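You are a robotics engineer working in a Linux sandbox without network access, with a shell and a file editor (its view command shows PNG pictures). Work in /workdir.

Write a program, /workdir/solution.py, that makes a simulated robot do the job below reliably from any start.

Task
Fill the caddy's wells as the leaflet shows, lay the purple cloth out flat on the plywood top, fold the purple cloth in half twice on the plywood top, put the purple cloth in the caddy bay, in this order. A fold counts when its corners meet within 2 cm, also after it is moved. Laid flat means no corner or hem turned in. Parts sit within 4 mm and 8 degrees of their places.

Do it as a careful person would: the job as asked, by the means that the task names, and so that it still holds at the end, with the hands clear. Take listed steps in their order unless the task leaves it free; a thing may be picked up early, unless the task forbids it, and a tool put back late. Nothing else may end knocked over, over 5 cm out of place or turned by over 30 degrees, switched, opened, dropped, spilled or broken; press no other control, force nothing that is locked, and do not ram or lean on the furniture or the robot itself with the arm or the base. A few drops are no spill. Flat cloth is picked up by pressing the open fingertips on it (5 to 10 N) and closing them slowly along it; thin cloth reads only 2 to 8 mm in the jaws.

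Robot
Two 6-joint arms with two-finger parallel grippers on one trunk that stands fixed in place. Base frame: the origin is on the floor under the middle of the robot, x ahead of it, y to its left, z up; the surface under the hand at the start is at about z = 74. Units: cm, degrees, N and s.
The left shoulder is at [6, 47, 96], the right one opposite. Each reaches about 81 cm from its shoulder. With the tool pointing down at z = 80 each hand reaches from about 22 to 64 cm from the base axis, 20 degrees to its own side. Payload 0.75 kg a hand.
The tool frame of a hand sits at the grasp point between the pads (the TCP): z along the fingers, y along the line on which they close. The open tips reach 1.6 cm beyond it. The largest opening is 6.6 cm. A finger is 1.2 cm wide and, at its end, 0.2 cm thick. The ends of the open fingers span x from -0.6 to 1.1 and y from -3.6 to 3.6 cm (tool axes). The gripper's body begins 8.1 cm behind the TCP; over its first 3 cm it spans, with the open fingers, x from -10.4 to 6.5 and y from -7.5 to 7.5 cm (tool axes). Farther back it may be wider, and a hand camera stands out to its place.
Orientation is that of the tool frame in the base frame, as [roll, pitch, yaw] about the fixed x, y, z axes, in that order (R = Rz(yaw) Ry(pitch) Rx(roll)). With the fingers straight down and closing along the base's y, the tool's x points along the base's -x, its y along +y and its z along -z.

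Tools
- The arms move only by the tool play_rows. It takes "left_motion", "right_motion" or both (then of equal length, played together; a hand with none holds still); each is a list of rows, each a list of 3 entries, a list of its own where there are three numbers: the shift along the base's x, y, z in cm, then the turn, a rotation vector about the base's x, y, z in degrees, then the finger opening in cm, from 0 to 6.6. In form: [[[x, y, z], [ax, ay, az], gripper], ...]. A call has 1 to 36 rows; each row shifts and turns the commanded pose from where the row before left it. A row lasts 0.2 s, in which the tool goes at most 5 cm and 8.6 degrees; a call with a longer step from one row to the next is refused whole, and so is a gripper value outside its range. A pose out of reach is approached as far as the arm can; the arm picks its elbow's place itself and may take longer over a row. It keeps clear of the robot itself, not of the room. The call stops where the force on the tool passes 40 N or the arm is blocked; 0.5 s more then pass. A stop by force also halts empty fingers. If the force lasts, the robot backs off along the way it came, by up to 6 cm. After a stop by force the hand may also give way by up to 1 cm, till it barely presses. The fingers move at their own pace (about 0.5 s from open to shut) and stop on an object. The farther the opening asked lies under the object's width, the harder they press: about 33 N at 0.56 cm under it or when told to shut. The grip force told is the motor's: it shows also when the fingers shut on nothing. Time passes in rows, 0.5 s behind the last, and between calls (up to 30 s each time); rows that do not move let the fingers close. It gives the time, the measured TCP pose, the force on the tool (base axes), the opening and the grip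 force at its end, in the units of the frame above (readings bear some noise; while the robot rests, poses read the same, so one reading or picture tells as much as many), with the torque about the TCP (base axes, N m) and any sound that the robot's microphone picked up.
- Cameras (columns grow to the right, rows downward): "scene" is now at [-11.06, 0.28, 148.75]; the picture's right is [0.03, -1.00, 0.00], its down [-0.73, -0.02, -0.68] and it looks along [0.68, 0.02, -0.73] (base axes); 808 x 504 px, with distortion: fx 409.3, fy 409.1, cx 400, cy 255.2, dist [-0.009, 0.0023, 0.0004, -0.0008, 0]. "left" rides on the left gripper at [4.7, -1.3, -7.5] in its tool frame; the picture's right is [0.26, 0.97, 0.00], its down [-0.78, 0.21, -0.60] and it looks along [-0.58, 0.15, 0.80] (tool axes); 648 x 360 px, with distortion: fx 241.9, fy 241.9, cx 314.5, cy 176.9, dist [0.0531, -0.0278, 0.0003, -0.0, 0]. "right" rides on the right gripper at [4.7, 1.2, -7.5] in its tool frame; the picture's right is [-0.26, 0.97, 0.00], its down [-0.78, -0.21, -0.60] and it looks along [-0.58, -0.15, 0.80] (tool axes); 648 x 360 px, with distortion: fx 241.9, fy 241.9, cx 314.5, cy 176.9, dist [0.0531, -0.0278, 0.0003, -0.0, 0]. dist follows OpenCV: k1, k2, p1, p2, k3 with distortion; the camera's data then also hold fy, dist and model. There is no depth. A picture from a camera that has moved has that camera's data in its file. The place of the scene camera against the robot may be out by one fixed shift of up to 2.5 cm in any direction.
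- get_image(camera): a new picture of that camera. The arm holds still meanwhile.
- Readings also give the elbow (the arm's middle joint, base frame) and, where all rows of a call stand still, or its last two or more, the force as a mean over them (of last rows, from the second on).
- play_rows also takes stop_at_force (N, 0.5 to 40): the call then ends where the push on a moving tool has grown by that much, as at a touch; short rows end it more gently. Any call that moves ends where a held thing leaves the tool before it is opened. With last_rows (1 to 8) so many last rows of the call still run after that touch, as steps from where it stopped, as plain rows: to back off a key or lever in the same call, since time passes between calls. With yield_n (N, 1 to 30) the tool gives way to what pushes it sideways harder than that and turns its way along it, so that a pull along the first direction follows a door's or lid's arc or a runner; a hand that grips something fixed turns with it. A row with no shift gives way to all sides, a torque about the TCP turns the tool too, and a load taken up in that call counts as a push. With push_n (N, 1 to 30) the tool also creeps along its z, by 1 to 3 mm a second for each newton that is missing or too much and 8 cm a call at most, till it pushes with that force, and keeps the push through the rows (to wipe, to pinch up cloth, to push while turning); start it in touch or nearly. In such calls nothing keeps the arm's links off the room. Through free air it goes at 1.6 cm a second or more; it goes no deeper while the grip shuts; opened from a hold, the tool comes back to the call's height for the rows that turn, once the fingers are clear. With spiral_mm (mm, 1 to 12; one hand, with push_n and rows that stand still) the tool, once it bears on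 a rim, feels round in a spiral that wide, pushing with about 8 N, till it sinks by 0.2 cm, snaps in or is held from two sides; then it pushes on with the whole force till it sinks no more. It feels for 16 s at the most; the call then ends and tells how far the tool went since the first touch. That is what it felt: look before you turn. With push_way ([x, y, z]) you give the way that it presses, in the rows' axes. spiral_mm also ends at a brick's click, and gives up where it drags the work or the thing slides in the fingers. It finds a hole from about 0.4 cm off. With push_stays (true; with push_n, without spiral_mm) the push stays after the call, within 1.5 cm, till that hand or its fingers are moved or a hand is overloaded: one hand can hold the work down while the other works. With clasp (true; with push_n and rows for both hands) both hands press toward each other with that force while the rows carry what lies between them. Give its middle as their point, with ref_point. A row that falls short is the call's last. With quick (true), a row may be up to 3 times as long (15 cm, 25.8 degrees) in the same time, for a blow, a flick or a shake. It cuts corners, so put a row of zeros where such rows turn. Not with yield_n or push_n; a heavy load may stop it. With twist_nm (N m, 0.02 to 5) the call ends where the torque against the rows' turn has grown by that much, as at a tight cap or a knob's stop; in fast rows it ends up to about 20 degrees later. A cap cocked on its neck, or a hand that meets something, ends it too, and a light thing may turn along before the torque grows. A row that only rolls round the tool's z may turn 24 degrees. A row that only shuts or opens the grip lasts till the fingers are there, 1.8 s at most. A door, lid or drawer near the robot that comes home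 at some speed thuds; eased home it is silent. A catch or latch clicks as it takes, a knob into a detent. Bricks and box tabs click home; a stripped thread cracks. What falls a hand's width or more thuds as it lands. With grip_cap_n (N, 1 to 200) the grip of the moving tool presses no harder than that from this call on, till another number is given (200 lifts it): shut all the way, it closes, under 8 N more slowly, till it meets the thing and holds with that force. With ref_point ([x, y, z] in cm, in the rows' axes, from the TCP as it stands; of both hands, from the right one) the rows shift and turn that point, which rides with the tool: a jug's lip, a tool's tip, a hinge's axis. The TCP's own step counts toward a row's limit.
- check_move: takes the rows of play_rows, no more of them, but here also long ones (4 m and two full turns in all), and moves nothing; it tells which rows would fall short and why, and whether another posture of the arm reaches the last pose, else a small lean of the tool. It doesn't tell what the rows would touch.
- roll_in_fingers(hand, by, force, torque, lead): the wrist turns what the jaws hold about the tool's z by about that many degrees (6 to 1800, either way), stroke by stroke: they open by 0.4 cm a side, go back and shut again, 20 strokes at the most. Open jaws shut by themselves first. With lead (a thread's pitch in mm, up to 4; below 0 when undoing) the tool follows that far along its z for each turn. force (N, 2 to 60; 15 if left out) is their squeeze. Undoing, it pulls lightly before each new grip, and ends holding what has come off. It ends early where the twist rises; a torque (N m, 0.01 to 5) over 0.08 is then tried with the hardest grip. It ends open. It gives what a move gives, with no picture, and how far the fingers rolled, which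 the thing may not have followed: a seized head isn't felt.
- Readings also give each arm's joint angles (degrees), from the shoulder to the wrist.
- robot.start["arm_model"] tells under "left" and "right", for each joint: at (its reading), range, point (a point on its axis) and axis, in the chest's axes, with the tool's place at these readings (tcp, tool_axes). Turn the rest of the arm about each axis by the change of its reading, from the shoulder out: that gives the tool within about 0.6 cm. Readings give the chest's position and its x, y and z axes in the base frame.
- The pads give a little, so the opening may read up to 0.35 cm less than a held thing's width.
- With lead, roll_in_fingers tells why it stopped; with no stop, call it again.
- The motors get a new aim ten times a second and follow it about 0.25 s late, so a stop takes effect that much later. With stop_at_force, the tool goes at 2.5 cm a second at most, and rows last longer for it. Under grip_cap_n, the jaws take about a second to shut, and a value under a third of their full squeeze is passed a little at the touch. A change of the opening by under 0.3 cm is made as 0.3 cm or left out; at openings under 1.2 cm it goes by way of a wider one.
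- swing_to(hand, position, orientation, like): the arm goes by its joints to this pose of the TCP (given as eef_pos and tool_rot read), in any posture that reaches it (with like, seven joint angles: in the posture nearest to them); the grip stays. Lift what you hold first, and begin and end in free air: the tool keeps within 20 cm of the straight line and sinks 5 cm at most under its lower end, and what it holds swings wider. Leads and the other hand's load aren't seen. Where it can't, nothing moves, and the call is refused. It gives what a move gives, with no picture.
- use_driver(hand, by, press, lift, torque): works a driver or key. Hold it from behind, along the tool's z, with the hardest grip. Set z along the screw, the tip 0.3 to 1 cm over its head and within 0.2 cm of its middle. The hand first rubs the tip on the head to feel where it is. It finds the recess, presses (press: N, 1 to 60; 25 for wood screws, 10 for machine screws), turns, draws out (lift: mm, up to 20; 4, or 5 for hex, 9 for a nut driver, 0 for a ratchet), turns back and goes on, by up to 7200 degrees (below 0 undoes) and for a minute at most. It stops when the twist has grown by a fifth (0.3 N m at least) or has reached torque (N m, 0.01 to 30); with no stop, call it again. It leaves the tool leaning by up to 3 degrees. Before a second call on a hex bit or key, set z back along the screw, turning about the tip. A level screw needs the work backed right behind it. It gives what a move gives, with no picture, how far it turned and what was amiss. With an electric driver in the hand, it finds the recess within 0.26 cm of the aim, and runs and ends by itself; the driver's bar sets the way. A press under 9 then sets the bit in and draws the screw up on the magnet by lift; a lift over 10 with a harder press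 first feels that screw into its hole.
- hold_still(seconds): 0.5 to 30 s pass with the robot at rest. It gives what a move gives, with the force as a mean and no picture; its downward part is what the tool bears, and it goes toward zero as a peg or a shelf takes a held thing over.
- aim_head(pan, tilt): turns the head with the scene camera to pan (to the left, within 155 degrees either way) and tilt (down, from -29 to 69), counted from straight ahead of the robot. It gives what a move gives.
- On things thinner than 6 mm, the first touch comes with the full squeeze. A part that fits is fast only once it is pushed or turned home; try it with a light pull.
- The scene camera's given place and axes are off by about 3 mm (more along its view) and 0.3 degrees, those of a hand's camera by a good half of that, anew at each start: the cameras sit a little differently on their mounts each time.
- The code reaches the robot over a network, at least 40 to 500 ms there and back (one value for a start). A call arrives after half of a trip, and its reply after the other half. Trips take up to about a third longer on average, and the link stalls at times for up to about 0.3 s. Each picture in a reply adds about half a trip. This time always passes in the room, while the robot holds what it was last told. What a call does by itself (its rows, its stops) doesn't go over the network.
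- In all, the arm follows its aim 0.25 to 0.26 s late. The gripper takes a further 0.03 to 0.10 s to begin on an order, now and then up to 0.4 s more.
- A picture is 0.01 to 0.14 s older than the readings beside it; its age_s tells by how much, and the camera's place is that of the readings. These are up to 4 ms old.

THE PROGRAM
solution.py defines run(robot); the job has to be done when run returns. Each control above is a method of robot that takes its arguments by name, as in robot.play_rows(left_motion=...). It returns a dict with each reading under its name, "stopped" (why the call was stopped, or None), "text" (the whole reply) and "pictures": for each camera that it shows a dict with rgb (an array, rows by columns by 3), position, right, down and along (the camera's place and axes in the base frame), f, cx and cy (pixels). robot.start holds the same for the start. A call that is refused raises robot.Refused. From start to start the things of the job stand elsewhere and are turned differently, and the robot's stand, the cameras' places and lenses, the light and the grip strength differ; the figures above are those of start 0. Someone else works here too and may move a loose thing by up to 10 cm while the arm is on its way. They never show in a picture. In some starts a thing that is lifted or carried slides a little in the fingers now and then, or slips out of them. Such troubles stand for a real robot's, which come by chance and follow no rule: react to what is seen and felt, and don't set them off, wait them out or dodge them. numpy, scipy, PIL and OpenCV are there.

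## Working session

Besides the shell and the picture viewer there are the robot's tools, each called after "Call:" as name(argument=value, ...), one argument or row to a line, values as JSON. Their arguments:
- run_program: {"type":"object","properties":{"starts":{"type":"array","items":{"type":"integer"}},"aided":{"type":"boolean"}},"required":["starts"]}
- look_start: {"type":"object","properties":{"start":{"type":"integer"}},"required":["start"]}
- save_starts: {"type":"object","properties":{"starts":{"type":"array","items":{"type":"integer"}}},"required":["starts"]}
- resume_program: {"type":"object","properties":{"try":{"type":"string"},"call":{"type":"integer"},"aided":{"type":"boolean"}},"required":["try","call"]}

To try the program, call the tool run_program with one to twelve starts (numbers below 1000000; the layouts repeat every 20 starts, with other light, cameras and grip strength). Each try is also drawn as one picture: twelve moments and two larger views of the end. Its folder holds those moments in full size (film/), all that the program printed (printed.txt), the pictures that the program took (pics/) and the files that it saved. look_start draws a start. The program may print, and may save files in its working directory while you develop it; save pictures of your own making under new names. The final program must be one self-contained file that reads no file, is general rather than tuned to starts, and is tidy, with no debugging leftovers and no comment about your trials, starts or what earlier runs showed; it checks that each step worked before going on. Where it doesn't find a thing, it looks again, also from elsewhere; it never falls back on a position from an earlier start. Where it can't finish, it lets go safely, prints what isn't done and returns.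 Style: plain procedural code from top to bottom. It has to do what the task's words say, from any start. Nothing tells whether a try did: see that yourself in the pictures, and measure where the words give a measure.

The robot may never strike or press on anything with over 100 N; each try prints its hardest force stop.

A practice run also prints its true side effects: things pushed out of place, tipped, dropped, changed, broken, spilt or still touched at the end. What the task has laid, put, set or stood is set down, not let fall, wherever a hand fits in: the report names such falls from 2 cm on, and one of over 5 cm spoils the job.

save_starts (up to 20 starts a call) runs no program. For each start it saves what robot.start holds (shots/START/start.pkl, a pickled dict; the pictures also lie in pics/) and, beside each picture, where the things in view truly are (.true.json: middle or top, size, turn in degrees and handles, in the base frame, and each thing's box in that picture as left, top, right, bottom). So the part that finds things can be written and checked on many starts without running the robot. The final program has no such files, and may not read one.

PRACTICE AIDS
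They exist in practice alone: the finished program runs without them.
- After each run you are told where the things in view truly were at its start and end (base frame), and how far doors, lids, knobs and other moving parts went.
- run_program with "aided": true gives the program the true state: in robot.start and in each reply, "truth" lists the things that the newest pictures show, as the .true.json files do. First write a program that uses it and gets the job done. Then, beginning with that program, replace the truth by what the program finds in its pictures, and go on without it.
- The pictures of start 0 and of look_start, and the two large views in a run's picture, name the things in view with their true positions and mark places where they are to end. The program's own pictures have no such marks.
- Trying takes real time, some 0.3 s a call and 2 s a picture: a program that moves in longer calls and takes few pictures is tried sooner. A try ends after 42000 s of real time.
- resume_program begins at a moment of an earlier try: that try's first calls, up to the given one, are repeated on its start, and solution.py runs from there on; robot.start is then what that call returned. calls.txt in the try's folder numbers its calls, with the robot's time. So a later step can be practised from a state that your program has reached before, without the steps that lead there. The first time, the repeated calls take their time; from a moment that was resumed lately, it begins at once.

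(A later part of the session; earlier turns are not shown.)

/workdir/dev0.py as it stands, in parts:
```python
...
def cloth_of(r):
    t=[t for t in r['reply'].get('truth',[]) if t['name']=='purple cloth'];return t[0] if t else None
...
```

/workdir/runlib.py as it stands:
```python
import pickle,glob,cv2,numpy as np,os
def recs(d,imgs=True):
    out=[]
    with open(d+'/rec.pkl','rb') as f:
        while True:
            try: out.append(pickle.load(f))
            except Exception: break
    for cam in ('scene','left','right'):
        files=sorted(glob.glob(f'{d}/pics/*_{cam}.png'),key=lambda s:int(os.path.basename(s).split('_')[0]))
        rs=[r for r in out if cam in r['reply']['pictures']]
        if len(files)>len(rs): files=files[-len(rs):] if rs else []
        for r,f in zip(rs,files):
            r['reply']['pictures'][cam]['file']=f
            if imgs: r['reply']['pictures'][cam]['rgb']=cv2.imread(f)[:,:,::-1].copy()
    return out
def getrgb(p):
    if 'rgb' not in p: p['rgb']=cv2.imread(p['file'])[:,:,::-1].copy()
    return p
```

View /workdir/tmp/b.png

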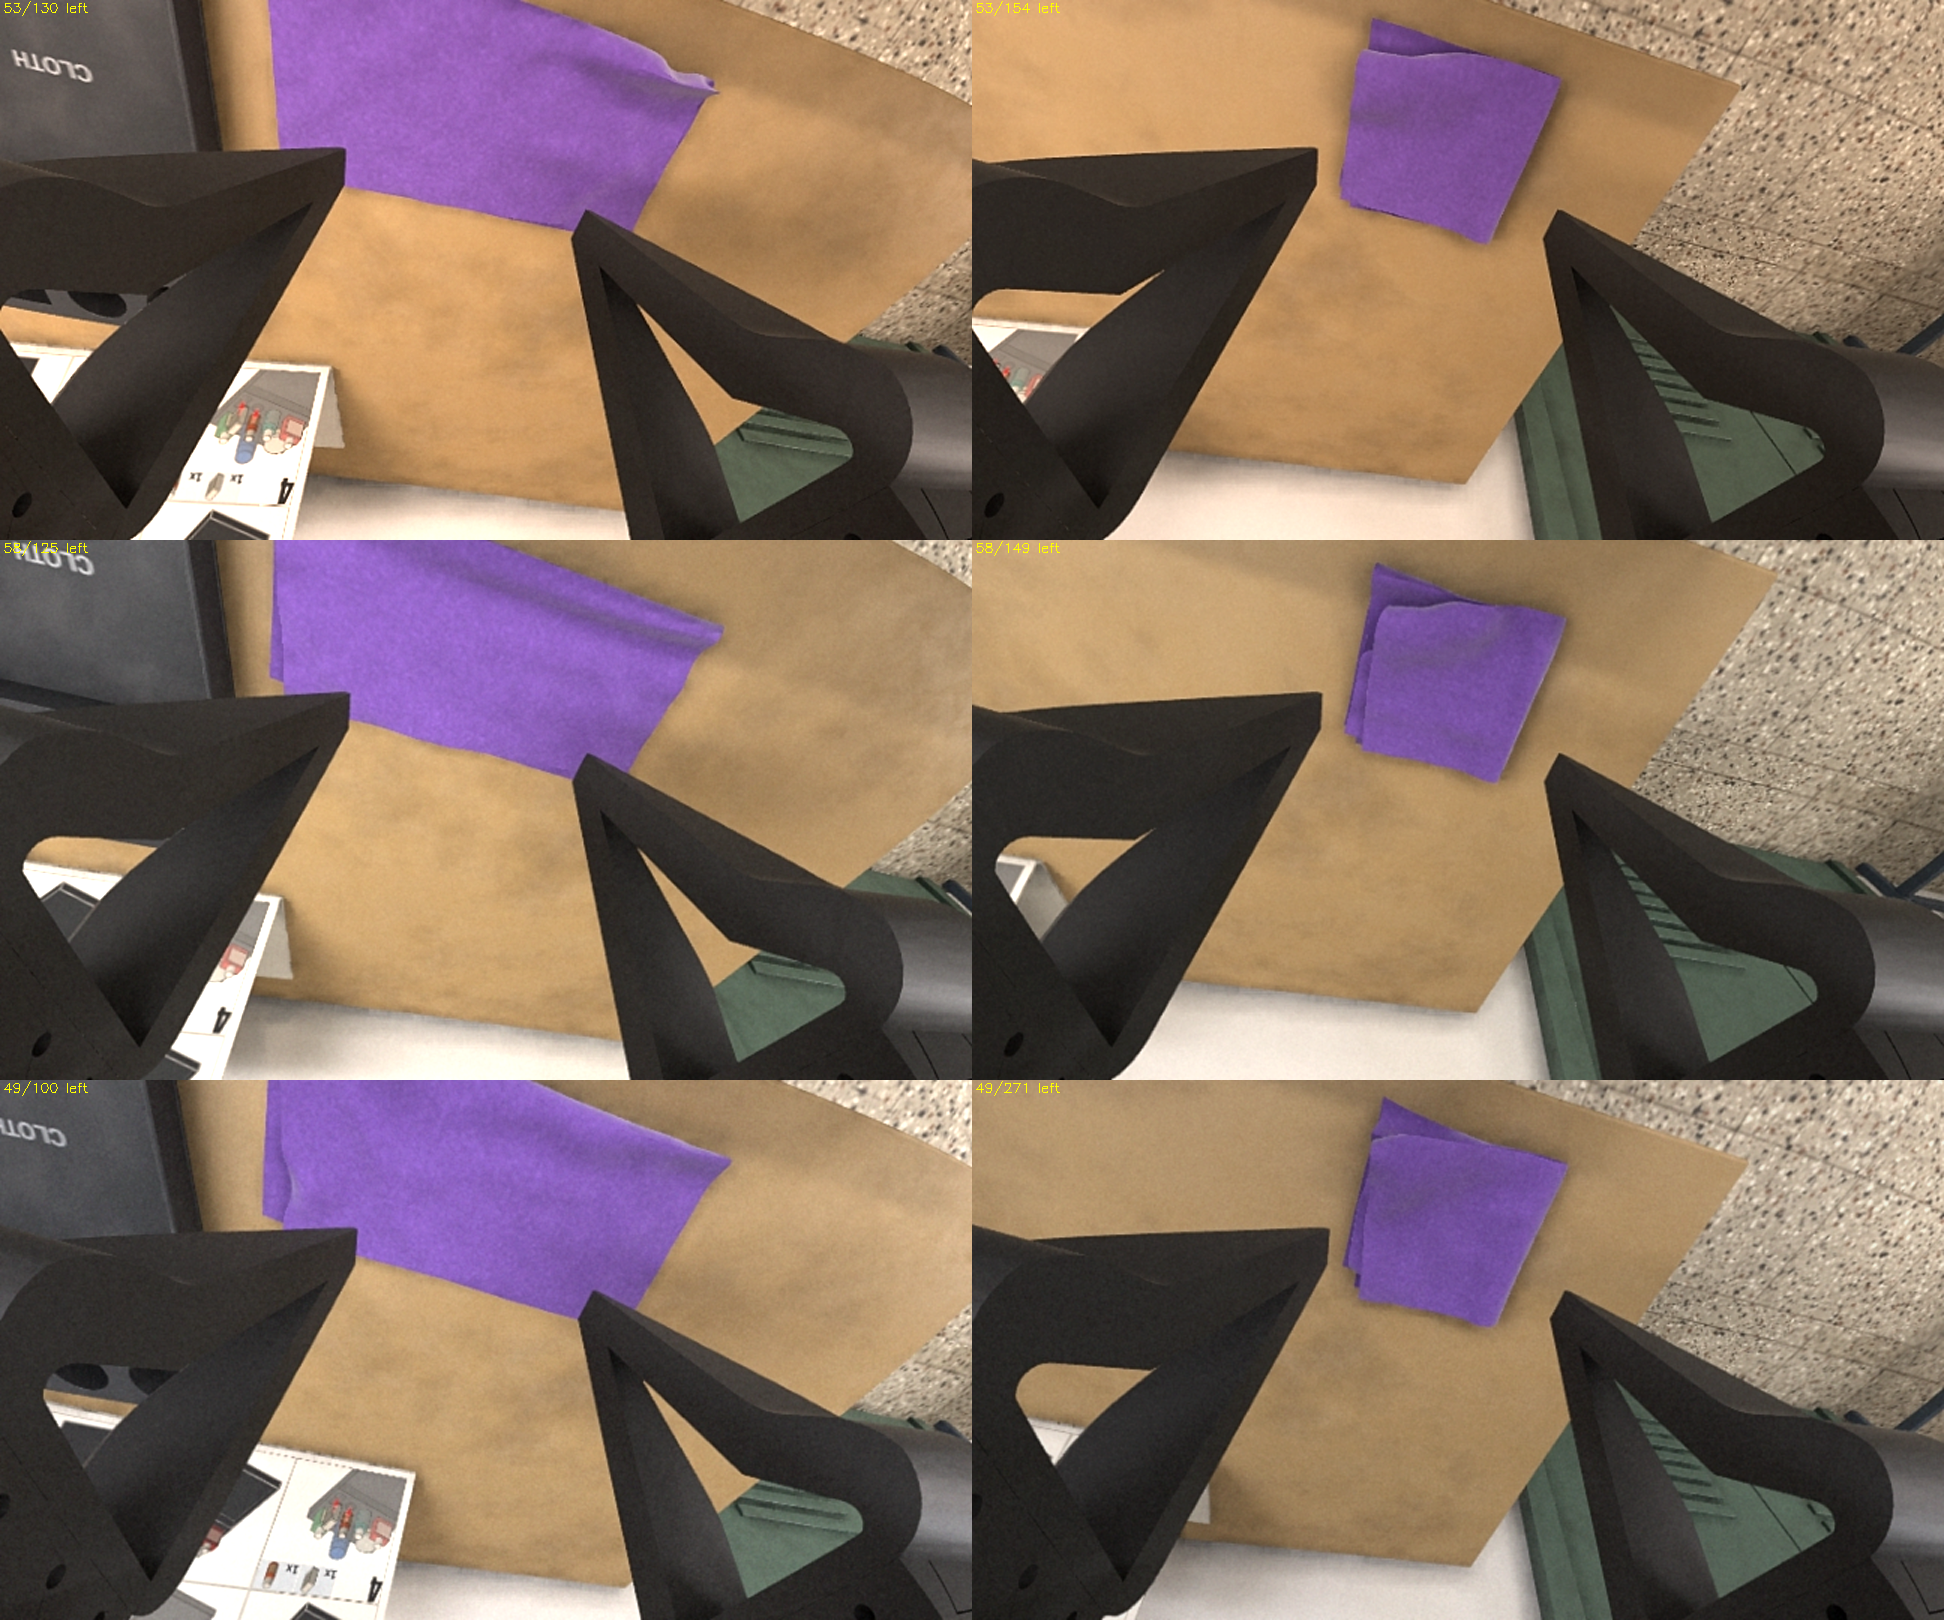

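```bash
cd /workdir && python3 - <<'E'
from dev0 import *
for d,ii in (('031_start53',(110,130,154,211)),('031_start49',(271,))):
    R=recs('runs/'+d,False)
    for i in ii:
        print(d,i,cloth_of(R[i]))
E
ls runs/031_start53; tail -30 runs/031_start53/printed.txt; cat runs/031_start53/*.txt | grep -i -n "fold\|side eff" | grep -v GAPS | head
```

```text
031_start53 110 {'name': 'purple cloth', 'centre': [41.4, 12.9, 74.1], 'corners': [[57.7, -0.6, 74.5], [54.6, 28.9, 74.2], [25.2, 26.2, 74.1], [28.1, -3.1, 74.1]], 'top_z': 75.1, 'own_corners': [[57.7, -0.6, 74.5], [54.6, 28.9, 74.2], [25.2, 26.2, 74.1], [28.1, -3.1, 74.1]], 'lies_open': 1.0}
031_start53 130 {'name': 'purple cloth', 'centre': [35.8, 14.3, 74.3], 'corners': [[43.4, -0.2, 74.6], [42.4, 29.5, 74.1], [29.1, 28.8, 74.3], [28.7, -0.6, 74.9]], 'top_z': 76.6, 'own_corners': [[43.4, -0.2, 74.6], [41.3, 29.4, 74.4], [42.4, 29.5, 74.1], [43.1, -0.3, 74.1]], 'lies_open': 0.5}
031_start53 154 {'name': 'purple cloth', 'centre': [35.6, 38.5, 74.5], 'corners': [[42.4, 30.9, 74.6], [42.8, 45.4, 75.6], [28.0, 45.9, 75.2], [28.1, 31.8, 74.5]], 'top_z': 76.2, 'own_corners': [[43.0, 31.9, 74.6], [41.3, 30.7, 74.3], [42.4, 30.9, 74.6], [42.6, 31.8, 74.1]], 'lies_open': 0.27}
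031_start53 211 {'name': 'purple cloth', 'centre': [39.4, -15.0, 74.8], 'corners': [[47.1, -8.2, 74.5], [32.4, -7.5, 74.7], [31.9, -22.1, 75.1], [46.7, -22.9, 74.7]], 'top_z': 77.1, 'own_corners': [[32.4, -7.5, 74.7], [33.9, -7.2, 74.8], [32.6, -7.9, 75.0], [32.7, -7.5, 74.5]], 'lies_open': 0.26}
031_start49 271 {'name': 'purple cloth', 'centre': [35.9, 48.7, 74.6], 'corners': [[43.2, 55.3, 75.2], [28.6, 56.3, 74.6], [27.9, 42.2, 74.1], [42.9, 41.8, 74.4]], 'top_z': 76.9, 'own_corners': [[42.9, 41.8, 74.4], [39.9, 42.4, 74.4], [43.4, 42.5, 75.4], [41.2, 40.6, 74.1]], 'lies_open': 0.25}
calls.txt
film
film.png
log.txt
pics
printed.txt
rec.pkl
solution.py
Done.
```

```bash
cd /workdir && ls t5*.py t6*.py; grep -h "\] hem \|SPOT\|\] touch\|\] gathered\|FLAPS gathered 1\|FLAPS tent 1\|FLAPS hang 1\|FLAPS laid 1\|GAPS fold1\|GAPS flat" runs/031_start58/log.txt | cut -c1-250 | tail -42
```

```text
t5.py
t50.py
t51.py
t52.py
t53.py
t54.py
t55.py
t56.py
t57.py
t58.py
t6.py
t60.py
t61.py
t62.py
[36 64 227] gathered [([50.02, 35.9, 74.2], 0.23, [-7.3, 2.0, 10.1])]
[45 89 451] gathered [([34.58, 51.28, 74.28], 0.76, [1.1, 0.8, 12.6])]
[54 110 597] gathered [([60.6, 54.01, 74.05], 0.23, [-14.0, -0.9, 10.4])]
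[89 197 1040] GAPS flat [29.1, 29.3, 29.3, 29.5, 42.1, 40.8] [[54.7, 32.8, 74.1], [25.6, 32.2, 74.9], [25.3, 2.7, 74.1], [54.6, 3.5, 74.2]] top 74.9
[91 203 1056] hem right -15.05 14.62 [-14.84, -14.73] width 29.67
[93 207 1066] hem left -14.74 14.79 [14.66, 14.6] width 29.53
[93 207 1066] SPOT right [40.03, 4.52] to corners [31.85, 31.2, 14.83, 14.62]
[93 207 1066] SPOT left [40.25, 31.38] to corners [14.53, 14.66, 32.34, 31.36]
[95 211 1078] touch [[-0.06, 0.02, 0.83], [-0.0, -0.14, 0.48]]
[96 216 1126] gathered [([40.56, 31.2, 74.26], 0.87, [-6.1, 4.2, 18.4]), ([40.07, 5.63, 74.4], 0.87, [-8.9, -12.3, 19.0])]
[96 216 1126] FLAPS gathered 1 left tip [40.6, 31.2, 74.3] hold 0.87 A[12.1, 1.8, 0.0] B[-12.4, 1.7, 0.8] top 76.1
[96 216 1126] FLAPS gathered 1 right tip [40.1, 5.6, 74.4] hold 0.87 C[-12.0, -2.4, 0.0] D[12.0, -2.5, 0.0] top 76.1
[98 219 1151] FLAPS tent 1 left tip [40.3, 31.3, 77.1] hold 0.8 A[11.5, 1.9, 0.0] B[-12.7, 1.2, 0.8] top 78.6
[98 219 1151] FLAPS tent 1 right tip [40.0, 5.0, 77.2] hold 0.84 C[-11.6, -2.2, 0.0] D[12.4, -1.6, 0.0] top 78.6
[106 229 1216] hem right -13.23 13.31 [-14.82, -13.96] width 26.54
[108 231 1222] hem left -13.55 13.25 [14.8, 14.78] width 26.8
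[108 231 1222] SPOT right [40.28, 4.92] to corners [31.16, 30.19, 13.17, 12.78]
[108 231 1222] SPOT left [40.08, 31.54] to corners [12.79, 13.57, 31.63, 30.52]
[110 235 1235] touch [[0.24, 0.13, 0.49], [-0.19, -0.03, 0.45]]
[111 236 1244] touch [[0.08, -0.13, 0.63], [0.11, 0.12, 0.42]]
[112 247 1331] gathered [([40.45, 31.0, 74.27], 0.87, [-0.4, 0.6, 18.3]), ([40.6, 6.12, 74.41], 0.27, [-7.1, -8.5, 19.0])]
[112 247 1331] FLAPS gathered 1 left tip [40.4, 31.0, 74.3] hold 0.87 A[12.1, 2.0, 0.0] B[-12.3, 1.2, 0.7] top 76.9
[112 247 1331] FLAPS gathered 1 right tip [40.6, 6.1, 74.4] hold 0.27 C[-10.4, -3.5, 0.0] D[10.9, -2.8, 0.1] top 76.9
[114 250 1357] FLAPS tent 1 left tip [40.3, 31.3, 77.2] hold 0.27 A[11.3, 1.6, 0.0] B[-12.5, 0.7, 0.8] top 79.3
[114 250 1357] FLAPS tent 1 right tip [40.4, 5.4, 77.3] hold 0.27 C[-10.0, -3.0, 0.0] D[10.7, -2.2, 0.1] top 79.3
[117 253 1388] FLAPS hang 1 left tip [50.5, 32.2, 87.2] hold 0.27 A[1.6, 2.0, 1.2] B[-0.4, 0.8, 0.3] top 88.6
[117 253 1388] FLAPS hang 1 right tip [50.3, 6.3, 86.4] hold 0.27 C[1.8, -2.0, 1.4] D[1.3, -1.6, 0.7] top 88.6
[118 257 1422] FLAPS laid 1 left tip [29.6, 32.4, 75.0] hold 0.27 A[12.0, 1.5, 0.1] B[13.4, 0.3, 0.0] top 76.6
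[118 257 1422] FLAPS laid 1 right tip [29.9, 6.0, 74.6] hold 0.27 C[9.8, -3.1, 0.0] D[11.3, -2.0, 0.0] top 76.6
[123 270 1467] GAPS fold1 [1.8, 1.8, 29.5, 29.5, 30.6, 28.3] [[41.7, 33.9, 74.2], [43.0, 32.7, 74.1], [40.3, 3.3, 74.1], [41.7, 4.4, 74.2]] top 75.6
```

```bash
cd /workdir && cat t60.py t62.py; head -50 t59.py
```

```text
# fold-2 residuals from logs
import re,glob,numpy as np,ast
def arr(l): return np.array(ast.literal_eval(re.search(r'\[\[.*\]\]',l).group(0)))
for d in sorted(glob.glob('runs/03[01]_start*')):
    L=open(d+'/log.txt').read().split('\n');f1=sh=None
    for i,l in enumerate(L):
        if 'GAPS fold1' in l: f1=arr(l)
        if 'GAPS shoved' in l and f1 is not None: sh=arr(l);ov=L[i-1].split('] ',1)[1]
        if 'FLAPS laid 2' in l: laid=l
        if 'GAPS fold2' in l and sh is not None:
            c=arr(l);left=np.argsort(-sh[:,1])[:2];right=np.argsort(-sh[:,1])[2:]
            e=sh[left].mean(0)-sh[right].mean(0);yaw=np.degrees(np.arctan2(-e[0],e[1]))
            r=c[left].mean(0)-c[right].mean(0)
            g=lambda c,p:np.linalg.norm(c[p[0]]-c[p[1]])
            mx=max(np.linalg.norm(a-b) for a in c for b in c);mx2=max(np.linalg.norm((a-b)[:2]) for a in c for b in c)
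            print(d[5:],'open-edge yaw %5.1f len %.1f'%(yaw,np.linalg.norm(e)),'|',ov[:36].ljust(36),'| resid',r.round(1),'right moved',(c[right].mean(0)-sh[right].mean(0)).round(1),'pairs f1 %.1f %.1f sh %.1f %.1f f2 %.1f %.1f'%(g(f1,left),g(f1,right),g(sh,left),g(sh,right),g(c,left),g(c,right)),'max %.1f %.1f'%(mx,mx2))
            f1=sh=None
import re,glob,numpy as np,ast
def arr(l): return np.array(ast.literal_eval(re.search(r'\[\[.*\]\]',l).group(0)))
def flaps(l,yaw):
    tip=np.array(ast.literal_eval(re.search(r'tip (\[.*?\])',l)[1]));c=np.array([ast.literal_eval(x) for x in re.findall(r'[ABCD](\[.*?\])',l)])
    a=np.radians(yaw);R=np.array([[np.cos(a),-np.sin(a)],[np.sin(a),np.cos(a)]])
    return tip,np.c_[c[:,:2]@R.T+tip[:2],c[:,2]+74.1]
for d in '030_start0 030_start10 030_start12 030_start15 030_start17 030_start6 031_start45 031_start47 031_start49 031_start51 031_start53 031_start56 031_start58 031_start59'.split():
    L=open('runs/'+d+'/log.txt').read().split('\n');on=False
    for i,l in enumerate(L):
        if 'GAPS fold1' in l: on=True
        if not on: continue
        if '] box' in l:
            yaw=float(re.search(r'float64\((.*?)\)',l)[1]);m=[ast.literal_eval(re.sub(r'\s+',' ',x)) for x in re.findall(r'array\((\[.*?\])\)',l)]
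        if '] overhang' in l: ov=l.split()[4],l.split()[7]
        if 'GAPS shoved' in l: sh=arr(l);left=np.argsort(-sh[:,1])[:2];right=np.argsort(-sh[:,1])[2:];box=m;by=yaw
        if 'FLAPS open' in l: t0,op=flaps(l,by)
        if 'FLAPS shut' in l: t1,su=flaps(l,by);hold=l.split('hold ')[1].split()[0]
        if 'FLAPS laid 2' in l: t2,la=flaps(l,by)
        if '] easiest' in l: ez=l.split('(')[1].strip(')')
        if 'GAPS fold2' in l:
            c=arr(l);f=lambda a,k:a[k].mean(0)
            print(d[5:].ljust(7),'ov',*ov,ez[-6:],'| Redge-true %.1f'%(box[0][1]-box[1][1]/2-f(sh,right)[1]),'| R moves y: open %.1f shut %.1f laid %.1f end %.1f'%tuple(f(a,right)[1]-f(b,right)[1] for a,b in ((op,sh),(su,op),(la,su),(c,la))),
              '| L-tip shut',(f(su,left)-t1).round(1),'laid',(f(la,left)-t2).round(1),'release',(f(c,left)-f(la,left)).round(1),'| tip2-Rsh %.1f'%(t2[1]-f(sh,right)[1]),'res',(f(c,left)-f(c,right)).round(1))
            breakhead: cannot open 't59.py' for reading: No such file or directory
```

```bash
cd /workdir && cat > t63.py <<'E'
# fold-1 decomposition per hand (first pinch after each FLAT)
import re,glob,sys,numpy as np,ast
def arr(l): return np.array(ast.literal_eval(re.search(r'\[\[.*\]\]',l).group(0)))
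for d in sorted(sum((glob.glob('runs/%s_start*'%a) for a in sys.argv[1:]),[])):
    L=open(d+'/log.txt').read().split('\n');S=None
    for i,l in enumerate(L):
        if 'GAPS flat' in l: S={'c':arr(l),'n':0,'left':{},'right':{}}
        if S is None: continue
        w=l.split()
        if ' SPOT ' in l:
            h=w[4];S['n']+=h=='right'
            if S['n']==1:
                s=np.array(ast.literal_eval(re.search(r'\[[\d., -]+\] to',l)[0][:-3]));c=S['c'];k=np.argsort(np.linalg.norm(c[:,:2]-s,axis=1))[:2];k=k[np.argsort(c[k,0])]
                u=c[k[1],:2]-c[k[0],:2];n=np.linalg.norm(u);u/=n
                S[h].update(k=k,spot=s,off=(s-c[k,:2].mean(0))@u,side=n,u=u,z=c[k,2]-74.1)
        if '] hem ' in l and S['n']==0: S[w[4]]['w']=float(w[-1])
        if '] gathered' in l and S['n']==1:
            g=ast.literal_eval(l.split('gathered ')[1])
            if len(g)==2:
                for h,x in zip(('left','right'),g): S[h]['mv']=np.array(x[0][:2])-S[h]['spot'];S[h]['F']=x[2];S[h]['hold']=x[1]
        if 'FLAPS' in l and S['n']==1 and w[5]=='1':
            h=w[6];c={a:ast.literal_eval(b) for a,b in re.findall(r'([ABCD])(\[.*?\])',l)}
            try: near,far=(c['ABCD'[k]] for k in S[h]['k'])
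            except KeyError: continue
            S[h][w[4]]=(-near[0],far[0])
        if 'GAPS fold1' in l:
            c=arr(l)
            for h in ('left','right'):
                H=S[h]
                if 'k' not in H: continue
                e=c[H['k'][1]]-c[H['k'][0]];g=H.get('gathered',(np.nan,)*2);t=H.get('tent',(np.nan,)*2)
                print(d[5:].ljust(12),h[0],'tries',S['n'],'side %.1f w %.1f z'%(H['side'],H.get('w',0)),H['z'].round(1),'off %5.2f'%H['off'],'moved',H.get('mv',np.zeros(2)).round(1),'F',H.get('F'),'hold',H.get('hold'),'| gath near-far %5.1f sum %.1f tent %5.1f'%(g[0]-g[1],g[0]+g[1],t[0]-t[1]),'| far-near',e.round(1) if S['n']==1 else '')
            S=None
E
python3 t63.py 030 031 | sort -s -k2,2
```

```text
030_start0   l tries 1 side 29.3 w 29.6 z [0. 0.] off  0.04 moved [ 0.1 -0.3] F [-6.1, 2.9, 21.2] hold 0.83 | gath near-far  -0.9 sum 24.5 tent  -1.1 | far-near [ 2.1 -1.   0. ]
030_start1   l tries 1 side 28.5 w 29.9 z [0.  2.1] off  0.31 moved [ 0.4 -0.1] F [-6.1, 3.0, 23.1] hold 0.21 | gath near-far   0.5 sum 22.5 tent   0.5 | far-near [-0.8 -1.2  2.3]
030_start4   l tries 1 side 29.4 w 29.9 z [0. 0.] off -0.03 moved [0.4 0. ] F [-4.0, 1.1, 16.9] hold 0.47 | gath near-far   0.6 sum 24.0 tent   1.8 | far-near [0.1 4.2 0. ]
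030_start6   l tries 1 side 29.4 w 29.8 z [0. 0.] off  0.38 moved [ 0.5 -0.6] F [-4.2, 3.0, 18.4] hold 0.23 | gath near-far   0.9 sum 23.3 tent   0.8 | far-near [0.4 0.  0. ]
030_start8   l tries 1 side 29.6 w 29.8 z [0.  0.1] off  0.36 moved [ 0.4 -0.2] F [-6.6, 1.2, 21.1] hold 0.36 | gath near-far   0.7 sum 23.1 tent   0.2 | far-near [ 0.5 -1.5 -0.1]
030_start0   r tries 1 side 29.3 w 29.8 z [0.  0.1] off  0.47 moved [0.1 1.5] F [0.0, 1.4, 17.1] hold 0.27 | gath near-far   0.6 sum 23.4 tent   1.2 | far-near [-0.7 -1.3  0. ]
030_start1   r tries 1 side 29.0 w 30.0 z [0.  0.8] off  0.03 moved [0.4 1.9] F [-7.3, -8.6, 25.2] hold 0.66 | gath near-far  -0.5 sum 22.9 tent  -1.1 | far-near [ 7.3 -3.9  1.1]
030_start4   r tries 1 side 29.1 w 29.7 z [0.  0.3] off  0.25 moved [0.9 1. ] F [-5.8, -9.7, 15.3] hold 0.28 | gath near-far   0.2 sum 23.2 tent  -0.4 | far-near [4.4 2.7 0. ]
030_start6   r tries 1 side 28.9 w 29.6 z [0.  1.5] off  0.67 moved [0.5 1. ] F [-7.4, -8.0, 16.9] hold 0.89 | gath near-far   1.9 sum 25.5 tent   2.2 | far-near [-0.7  0.   0.6]
030_start8   r tries 1 side 29.3 w 29.5 z [0. 0.] off  0.32 moved [0.1 1.5] F [-5.7, -6.4, 16.9] hold 1.01 | gath near-far   0.3 sum 23.9 tent   1.1 | far-near [ 0.2 -4.5  0. ]
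030_start10  l tries 1 side 29.6 w 30.1 z [0.1 0. ] off  0.42 moved [ 0.3 -0.1] F [-2.1, 1.0, 12.4] hold 0.32 | gath near-far   0.8 sum 23.8 tent   0.6 | far-near [ 0.4 -0.2  0. ]
030_start12  l tries 1 side 28.8 w 29.7 z [0. 0.] off -0.22 moved [ 0.1 -0.3] F [-6.5, 3.5, 20.1] hold 1.01 | gath near-far  -1.0 sum 24.2 tent  -1.8 | far-near [ 3.8 -0.9 -1.1]
030_start15  l tries 1 side 28.8 w 29.6 z [0.5 0. ] off  0.20 moved [ 0.1 -0.4] F [-4.8, 2.2, 22.4] hold 0.26 | gath near-far  -0.2 sum 23.4 tent  -1.1 | far-near [ 2.  -0.6  0. ]
030_start16  l tries 1 side 29.2 w 29.5 z [0. 0.] off  0.13 moved [ 0.3 -0.2] F [-2.0, 1.1, 23.4] hold 1.0 | gath near-far   0.1 sum 24.1 tent  -1.4 | far-near [ 2.  -1.4  0. ]
030_start17  l tries 1 side 29.0 w 29.4 z [0.5 0. ] off -0.32 moved [ 0.5 -0.3] F [-4.0, 1.6, 17.7] hold 0.31 | gath near-far  -0.6 sum 23.4 tent  -1.0 | far-near [0.4 0.1 0.4]
031_start41  l tries 2 side 29.4 w 29.8 z [0.  0.2] off  0.44 moved [ 0.3 -0.2] F [-1.5, 0.3, 3.1] hold 0.66 | gath near-far   0.0 sum 24.2 tent   2.2 | far-near 
031_start41  l tries 1 side 28.6 w 29.3 z [0.  0.2] off  0.27 moved [ 0.5 -0.5] F [-1.6, 1.1, 19.5] hold 0.24 | gath near-far   0.2 sum 23.8 tent   1.2 | far-near [22.8  0.7  0.2]
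031_start41  l tries 2 side 28.4 w 29.3 z [0.  0.2] off  0.34 moved [ 0.4 -0.4] F [-9.3, 1.6, 17.7] hold 0.77 | gath near-far  -0.1 sum 24.3 tent  -0.7 | far-near 
031_start41  l tries 1 side 28.3 w 29.1 z [0.  0.3] off  0.29 moved [ 0.2 -0.2] F [-1.6, -0.5, 18.5] hold 0.28 | gath near-far   0.3 sum 23.1 tent  -0.2 | far-near [24.4 -1.3  0.3]
031_start41  l tries 1 side 28.7 w 29.5 z [0.  0.2] off  0.33 moved [ 0.5 -0.4] F [-4.5, 2.2, 17.7] hold 0.32 | gath near-far  -0.2 sum 23.4 tent  -0.3 | far-near [24.6 -1.4  0.2]
031_start45  l tries 1 side 29.4 w 29.8 z [0.5 0. ] off  0.66 moved [ 0.3 -0.1] F [-2.3, 0.6, 17.6] hold 0.22 | gath near-far   1.2 sum 24.0 tent   1.1 | far-near [-1.3  0.7  0.3]
031_start47  l tries 2 side 29.2 w 29.9 z [0.4 0. ] off  0.71 moved [ 0.2 -0.1] F [-5.7, 1.2, 19.5] hold 0.94 | gath near-far   1.5 sum 24.5 tent   1.6 | far-near 
031_start47  l tries 1 side 28.9 w 29.7 z [0.4 0.1] off  0.68 moved [0.1 0. ] F [-2.9, 1.1, 0.6] hold 0.87 | gath near-far   1.4 sum 24.8 tent   2.1 | far-near [-1.2  0.4  0.1]
031_start49  l tries 1 side 29.3 w 29.8 z [0. 0.] off  0.41 moved [ 0.3 -0.2] F [-7.3, 1.4, 18.0] hold 0.86 | gath near-far   0.8 sum 24.6 tent   1.5 | far-near [-1.8  1.8 -0.1]
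031_start49  l tries 1 side 29.2 w 29.5 z [0.  0.8] off  0.55 moved [ 0.5 -0.2] F [-5.1, 1.3, 17.9] hold 0.27 | gath near-far   1.5 sum 23.9 tent   1.9 | far-near [-1.3  1.4  0.8]
031_start49  l tries 1 side 29.5 w 30.0 z [0. 0.] off  0.43 moved [ 0.2 -0. ] F [-8.7, 2.2, 21.5] hold 0.77 | gath near-far   1.2 sum 24.6 tent   1.5 | far-near [-1.3  1.5  0. ]
031_start51  l tries 1 side 29.1 w 29.9 z [0. 0.] off  0.19 moved [ 0.4 -0.2] F [-6.1, 0.7, 19.3] hold 0.83 | gath near-far   0.2 sum 24.4 tent   0.8 | far-near [-0.3  0.3  0.1]
031_start53  l tries 1 side 29.5 w 29.8 z [0.  0.1] off  0.97 moved [ 0.3 -0.2] F [-6.4, 2.5, 17.8] hold 0.8 | gath near-far   1.4 sum 24.4 tent   2.5 | far-near [-1.1 -0.1  0.3]
031_start56  l tries 1 side 28.2 w 29.6 z [0.7 0. ] off  0.89 moved [ 0.2 -0.1] F [-1.7, -0.3, 3.0] hold 0.84 | gath near-far   2.0 sum 23.6 tent   2.1 | far-near [-1.2  0.2  0.5]
031_start58  l tries 2 side 29.1 w 29.5 z [0.8 0. ] off  0.08 moved [ 0.3 -0.2] F [-6.1, 4.2, 18.4] hold 0.87 | gath near-far   0.3 sum 24.5 tent   1.2 | far-near 
031_start59  l tries 1 side 29.2 w 29.7 z [0.1 0. ] off  0.19 moved [0.6 0.1] F [-3.3, 1.0, 18.4] hold 0.94 | gath near-far   0.6 sum 24.6 tent   1.4 | far-near [-1.2  2.2  0. ]
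031_start59  l tries 2 side 28.7 w 29.7 z [1.  0.6] off -0.01 moved [ 0.6 -0. ] F [-5.2, 0.2, 16.4] hold 0.9 | gath near-far   0.3 sum 23.7 tent   1.7 | far-near 
030_start10  r tries 1 side 29.6 w 29.9 z [0.2 0.1] off  0.10 moved [0.  1.4] F [5.0, 6.7, 13.9] hold 0.32 | gath near-far  -0.5 sum 22.7 tent  -0.1 | far-near [ 0.1 -0.6  0.2]
030_start12  r tries 1 side 29.7 w 29.7 z [0. 0.] off  0.23 moved [0.3 1.1] F [-5.1, -7.0, 19.2] hold 0.24 | gath near-far   0.8 sum 23.2 tent   1.4 | far-near [ 0.5 -1.1  0.1]
030_start15  r tries 1 side 29.5 w 29.4 z [0. 0.] off  0.11 moved [0.4 1.4] F [2.3, 5.5, 21.2] hold 0.23 | gath near-far  -0.4 sum 26.4 tent   0.0 | far-near [ 0.1 -1.   0.1]
030_start16  r tries 1 side 29.2 w 30.0 z [0.  0.7] off  0.23 moved [0.3 1.7] F [1.3, 4.3, 22.7] hold 0.8 | gath near-far   0.9 sum 23.7 tent   0.1 | far-near [ 6.1 -4.9  0.3]
030_start17  r tries 1 side 29.4 w 29.4 z [0.  0.1] off -0.05 moved [0.4 1.4] F [4.5, 6.2, 15.3] hold 0.25 | gath near-far   0.7 sum 22.1 tent   0.4 | far-near [-0.3 -0.1  0.3]
031_start41  r tries 2 side 29.3 w 29.7 z [0. 0.] off  0.13 moved [0.4 1.5] F [4.8, 4.9, 1.1] hold 0.77 | gath near-far  -0.8 sum 26.0 tent  -0.4 | far-near 
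031_start41  r tries 1 side 29.3 w 29.9 z [0. 0.] off  0.21 moved [0.8 1.5] F [-3.0, -3.9, 18.6] hold 0.21 | gath near-far   0.0 sum 25.6 tent  -0.1 | far-near [28.4  0.7  0. ]
031_start41  r tries 2 side 29.4 w 30.0 z [0. 0.] off  0.12 moved [0.2 1.5] F [-10.8, -10.6, 19.9] hold 0.24 | gath near-far  -0.1 sum 22.9 tent  -0.4 | far-near 
031_start41  r tries 1 side 29.4 w 29.8 z [0. 0.] off -0.01 moved [0.4 1.4] F [-6.9, -7.9, 19.5] hold 0.7 | gath near-far  -1.5 sum 25.3 tent  -2.2 | far-near [24.2 -1.4  0. ]
031_start41  r tries 1 side 29.1 w 29.5 z [0. 0.] off  0.16 moved [0.2 1.7] F [-3.8, -2.8, 17.6] hold 0.73 | gath near-far  -2.3 sum 25.7 tent  -1.3 | far-near [25.2 -1.5  0. ]
031_start45  r tries 1 side 29.1 w 29.3 z [0.  0.2] off  0.02 moved [-0.5  1.9] F [-3.3, -5.0, 17.9] hold 0.34 | gath near-far   0.6 sum 22.0 tent   0.1 | far-near [1.7 0.4 0.1]
031_start47  r tries 2 side 29.2 w 29.7 z [0.  0.1] off  0.26 moved [0.1 1.4] F [-5.6, -7.7, 17.5] hold 0.23 | gath near-far  -0.9 sum 24.9 tent  -1.1 | far-near 
031_start47  r tries 1 side 29.5 w 29.9 z [0. 0.] off  0.09 moved [-0.   1.3] F [-6.2, -11.5, 0.0] hold 0.96 | gath near-far   0.6 sum 24.4 tent   1.8 | far-near [-1.2  0.3  0.1]
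031_start49  r tries 1 side 29.1 w 29.7 z [0.4 0.3] off  0.12 moved [0.8 1.4] F [-6.3, -8.6, 18.3] hold 0.26 | gath near-far   0.1 sum 22.7 tent   0.0 | far-near [0.7 1.7 0.7]
031_start49  r tries 1 side 29.4 w 29.8 z [0.4 0.1] off  0.07 moved [0.5 1.5] F [-5.4, -8.6, 18.8] hold 0.91 | gath near-far  -0.1 sum 23.9 tent  -1.1 | far-near [2.3 1.7 0.3]
031_start49  r tries 1 side 29.6 w 29.9 z [0.4 0.3] off -0.01 moved [0.3 1.7] F [-4.2, -5.6, 18.0] hold 0.29 | gath near-far  -0.5 sum 22.7 tent  -0.9 | far-near [1.4 1.1 0.8]
031_start51  r tries 1 side 29.4 w 29.8 z [0. 0.] off -0.06 moved [0.4 1.6] F [-2.8, -1.6, 16.0] hold 0.67 | gath near-far   0.3 sum 23.5 tent  -1.1 | far-near [0.8 0.3 0. ]
031_start53  r tries 1 side 29.7 w 29.9 z [0.  0.4] off  0.22 moved [0.1 0.8] F [-3.0, -2.8, 18.2] hold 0.24 | gath near-far  -0.2 sum 26.2 tent   0.3 | far-near [0.3 0.1 0.5]
031_start56  r tries 1 side 28.7 w 29.3 z [0.9 0.6] off  0.13 moved [0.1 0.5] F [-4.8, -5.9, 1.0] hold 0.3 | gath near-far   0.7 sum 22.5 tent   0.3 | far-near [0.7 0.6 0.4]
031_start58  r tries 2 side 29.3 w 29.7 z [0.  0.1] off  0.12 moved [0.  1.1] F [-8.9, -12.3, 19.0] hold 0.87 | gath near-far   0.0 sum 24.0 tent  -0.8 | far-near 
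031_start59  r tries 1 side 29.5 w 29.6 z [0.  0.2] off  0.49 moved [0.6 1.6] F [-7.8, -10.4, 17.3] hold 0.23 | gath near-far   1.1 sum 23.5 tent   0.8 | far-near [1.  1.9 0.2]
031_start59  r tries 2 side 28.6 w 29.0 z [0. 0.] off  0.15 moved [-0.1  1.5] F [-6.3, -8.4, 17.8] hold 0.27 | gath near-far   0.3 sum 22.3 tent   0.0 | far-near 
```

```bash
cd /workdir && grep -n "PINCH_OPENING\|PINCH_LEAD" runs/030_start0/solution.py | head; sed -n '/^def hem_middle/,/^def fold_once/p;/^def gather/,/^def carry/p;/^def stroke/,/^def lift_off/p' runs/030_start0/solution.py | head -90; sed -n '/^def fold_once/,/^# ----/p' runs/030_start0/solution.py; tail -30 runs/030_start0/solution.py | head -20; grep -h "LAYOUT" runs/030_start*/log.txt
```

```text
1934:THINNEST_HOLD, NEAREST_X, PINCH_OPENING, SHOVE_OPENING = 0.08, 27.0, 6.0, 4.0
2437:        touch_down(job, poses, PINCH_OPENING, 0.12)
2561:    return pos - rot[:, 1] * PINCH_OPENING / 2, rot
2566:    cross_to(job, "left", below_rim(job, spot, 4, 2.5, *attitude), PINCH_OPENING)
def stroke(job, hands, force, goal):
    """Press the fingertips on the cloth and open or close them slowly along it."""
    opening = job[hands[0]]["grip"]
    grips = [opening] * (1 + force // 4) + list(np.linspace(opening, goal, 2 + int(abs(opening - goal)))) + [goal]
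    rows = [(np.zeros(3), np.zeros(3), grip) for grip in grips]
    play_together(job, dict.fromkeys(hands, rows), push_n=force, push_way=DOWNWARD, grip_cap_n=200)


def gather(job, hands, force):
def gather(job, hands, force):
    """Pinch up the cloth between the open fingertips. Gives whether they hold it."""
    """Pinch up the cloth between the open fingertips. Gives whether they hold it."""
    stroke(job, hands, force, 0.0)
    stroke(job, hands, force, 0.0)
    if any(job[hand]["opening"] > 1.5 for hand in hands):
    if any(job[hand]["opening"] > 1.5 for hand in hands):
        play_together(job, dict.fromkeys(hands, still_rows(0, 2)))
        play_together(job, dict.fromkeys(hands, still_rows(0, 2)))
    note("gathered", [(fingertips(job, h).round(2).tolist(), job[h]["opening"], job[h]["force"].tolist()) for h in hands])
    note("gathered", [(fingertips(job, h).round(2).tolist(), job[h]["opening"], job[h]["force"].tolist()) for h in hands])
    return holds_cloth(job, hands)
    return holds_cloth(job, hands)




def carry(job, paths, **options):
def carry(job, paths, **options):
    """Move hands that hold the cloth, going on where only a part of it has slid out. Gives whether they still hold it."""
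    for _ in range(4):
        if not move_together(job, paths, **options) or not holds_cloth(job, paths):
            break
        hand = next(iter(paths))
        places = np.array([pos for pos, _ in paths[hand]])
        far = np.linalg.norm(places - tool_pose(job, hand)[0], axis=1)
        near = int(np.argmin(far))
        passed = near + 1 < len(far) and far[near + 1] < np.linalg.norm(places[near + 1] - places[near])
        paths = {hand: path[near + passed:] for hand, path in paths.items()}
    note("carried", [(fingertips(job, h).round(1).tolist(), job[h]["opening"]) for h in paths])
    return holds_cloth(job, paths)


def let_go(job, hands, way, opening):
    """Open the fingers a little and draw them off the cloth, upward and along way."""
    play_together(job, {hand: still_rows(opening, 2) for hand in hands})
    poses = {hand: aimed_pose(job, hand) for hand in hands}
    paths = {hand: [reaching_pose(job, hand, (pos + rot @ TIP)[:2] + way * far, (pos + rot @ TIP)[2] - job["table"] + high, rot)
                    for far, high in ((0.5, 2.2), (1.5, 5), (1.5, 10))] for hand, (pos, rot) in poses.items()}
    if move_together(job, paths, step=2.5):
        move_together(job, {hand: path[-1:] for hand, path in paths.items()}, step=2.5)


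def slide(job, start, end):
    """Press the left hand's shut fingers on the cloth at start and draw it along the top to end."""
    places = np.linspace(start, end, 4)
    paths = [[reaching_pose(job, "left", xy, 0.1, tool_rot(azimuth)) for xy in places] for azimuth in range(-120, 121, 30)]
    path = min(paths, key=lambda poses: sum(awkwardness(job, "left", pose, 0) for pose in poses))
    cross_to(job, "left", reaching_pose(job, "left", start, 7, path[0][1]), 0)
    move(job, "left", [raised(path[0], 2.5), path[0]], step=2.5)
    move(job, "left", [path[0]] * 2 + path, step=2.8, rest=1, push_n=6, push_way=DOWNWARD)
    note("slid", fingertips(job, "left") - at_height(end, job["table"]))
    pos, rot = aimed_pose(job, "left")
    move(job, "left", [reaching_pose(job, "left", (pos + rot @ TIP)[:2], height, rot) for height in (3, 9)])


def shove(job, start, yaw, swing, end, back=0.0):
    """Press the left hand's open fingertips on the cloth at start, turn it by swing and push it to end, and then back by so much."""
    azimuths = [yaw + 90 + flip + np.linspace(0, swing, 2 + int(abs(swing) / 40)) for flip in (0, -180)]
    paths = [[tip_pose(job, start, 0.3, tool_rot(azimuth)) for azimuth in turn] + [tip_pose(job, end, 0.3, tool_rot(turn[-1]))]
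             for turn in azimuths]
    path = min(paths, key=lambda poses: sum(awkwardness(job, "left", pose, SHOVE_OPENING) for pose in poses))
    pressing = {"step": 2.2, "turn": 8.3, "rest": 2, "push_n": 12, "push_way": DOWNWARD}
    cross_to(job, "left", raised(path[0], 6), SHOVE_OPENING)
    move(job, "left", [raised(path[0], 2.5), path[0]], step=2.5, rest=1)
    goal = fingertips(job, "left")[:2] + end - start
    move(job, "left", [path[0]] * 3 + path, **pressing)
    short = at_height(goal - fingertips(job, "left")[:2], 0)
    if abs(short[1]) > 0.2:
        pos, rot = aimed_pose(job, "left")
        move(job, "left", [(pos + short, rot)], **pressing)
    note("shoved", short, goal - fingertips(job, "left")[:2], vec_rot(tool_pose(job, "left")[1] @ path[-1][1].T))
    if back:
        _flaps(job, "over", ["left"], 0, True)  # DEV
        pos, rot = aimed_pose(job, "left")
        move(job, "left", [(pos - [0, back, 0], rot)], **pressing)
    pose = aimed_pose(job, "left")
    move(job, "left", [raised(pose, 3), raised(pose, 8)])


# ------------------------------------------------- laying the cloth out flat
def fold_once(job, middle, yaw):
    """Fold the flat cloth in half with both hands. Gives whether they held it to the end."""
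    rots = {hand: rot for hand, (_, rot) in hem_pinches(job, middle, yaw).items()}
    spots = pinch_hems(job, middle, yaw, rots)
    held = spots is not None
    if held:
        line = spots["left"] - spots["right"]
        centre, half = (spots["left"] + spots["right"]) / 2, np.linalg.norm(line) / 2 + 0.15
        end = np.array([max(NEAREST_X + 2.5 + abs(rots["right"][2, 0]), near_edge(job) + 2.5), centre[1] + 1])
        stops = [(centre, heading(line), 15)] + [(end + [short, 0], 90, height) for short, height in LAYING]
        paths = {hand: [reaching_pose(job, hand, xy + side * half * direction(along), height, rot_z(along - heading(line)) @ rots[hand])
                        for xy, along, height in stops] for hand, side in SIDES.items()}
        held = carry(job, {hand: path[:3] for hand, path in paths.items()}, step=2.8, rest=1)
        _flaps(job, "hang 1", HANDS, 0)  # DEV
        held = held and carry(job, {hand: path[3:] for hand, path in paths.items()}, step=2.2, rest=1)
        _flaps(job, "laid 1", HANDS, 0)  # DEV
        let_go(job, HANDS, 0.8 * direction(180), 2.0)
    park(job, "right")
    return held


# -------------------------------------- the second fold, and into the bay
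    job = new_job(robot)
    layout = _layout(job)
    job['v'] = BASE | VARIANTS[[0, 1, 2, 4, 6, 7, 8, 10, 12, 15, 16, 17, 3, 5, 9, 11, 13, 14, 18, 19].index(layout) % 4]
    note('LAYOUT', layout, job['v'])
    move_together(job, {h: [(PARK[h], tool_rot(0))] for h in HANDS}, step=4.8, turn=8)
    find_caddy(job)
    if robot.truth: _shift(job)
    calibrate(job, 'right')
    park(job, 'right')
    calibrate(job, 'left')
    job['seated'] = set(PARTS)
    goal = folding_place(job)
    note('GOAL', goal, bay_middle(job))
    flat = lay_flat(job, goal)
    note('FLAT', flat)
    if flat is None: return
    _gaps(job, 'flat')
    held = fold_once(job, *flat)
    box = folded_box(look_at_cloth(job))
    note('FOLD1', held, box); _gaps(job, 'fold1')
[0 0 0] LAYOUT 0 {'force1': 16, 'bias1': 0.15, 'inset1': 1.1, 'even': 0.9, 'spread': 0, 'drop': 3.3, 'across2': 1.0, 'bias2': 0.0, 'across3': -2.0}
[0 0 0] LAYOUT 1 {'force1': 20, 'bias1': 0.15, 'inset1': 1.1, 'even': 0.9, 'spread': 4.6, 'drop': 4.3, 'across2': 1.0, 'bias2': 0.0, 'across3': -2.0}
[0 0 0] LAYOUT 10 {'force1': 16, 'bias1': 0.15, 'inset1': 1.6, 'even': 0.9, 'spread': 4.6, 'drop': 4.3, 'across2': 1.0, 'bias2': 0.0, 'across3': -1.5}
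[0 0 0] LAYOUT 12 {'force1': 16, 'bias1': 0.15, 'inset1': 1.1, 'even': 0.9, 'spread': 0, 'drop': 3.3, 'across2': 1.0, 'bias2': 0.0, 'across3': -2.0}
[0 0 0] LAYOUT 15 {'force1': 20, 'bias1': 0.15, 'inset1': 1.1, 'even': 0.9, 'spread': 4.6, 'drop': 4.3, 'across2': 1.0, 'bias2': 0.0, 'across3': -2.0}
[0 0 0] LAYOUT 16 {'force1': 20, 'bias1': 0.15, 'inset1': 1.6, 'even': 0.9, 'spread': 0, 'drop': 3.3, 'across2': 1.0, 'bias2': 0.0, 'across3': -1.5}
[0 0 0] LAYOUT 17 {'force1': 16, 'bias1': 0.15, 'inset1': 1.6, 'even': 0.9, 'spread': 4.6, 'drop': 4.3, 'across2': 1.0, 'bias2': 0.0, 'across3': -1.5}
[0 0 0] LAYOUT 2 {'force1': 20, 'bias1': 0.15, 'inset1': 1.6, 'even': 0.9, 'spread': 0, 'drop': 3.3, 'across2': 1.0, 'bias2': 0.0, 'across3': -1.5}
[0 0 0] LAYOUT 4 {'force1': 16, 'bias1': 0.15, 'inset1': 1.6, 'even': 0.9, 'spread': 4.6, 'drop': 4.3, 'across2': 1.0, 'bias2': 0.0, 'across3': -1.5}
[0 0 0] LAYOUT 6 {'force1': 16, 'bias1': 0.15, 'inset1': 1.1, 'even': 0.9, 'spread': 0, 'drop': 3.3, 'across2': 1.0, 'bias2': 0.0, 'across3': -2.0}
[0 0 0] LAYOUT 7 {'force1': 20, 'bias1': 0.15, 'inset1': 1.1, 'even': 0.9, 'spread': 4.6, 'drop': 4.3, 'across2': 1.0, 'bias2': 0.0, 'across3': -2.0}
[0 0 0] LAYOUT 8 {'force1': 20, 'bias1': 0.15, 'inset1': 1.6, 'even': 0.9, 'spread': 0, 'drop': 3.3, 'across2': 1.0, 'bias2': 0.0, 'across3': -1.5}
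```

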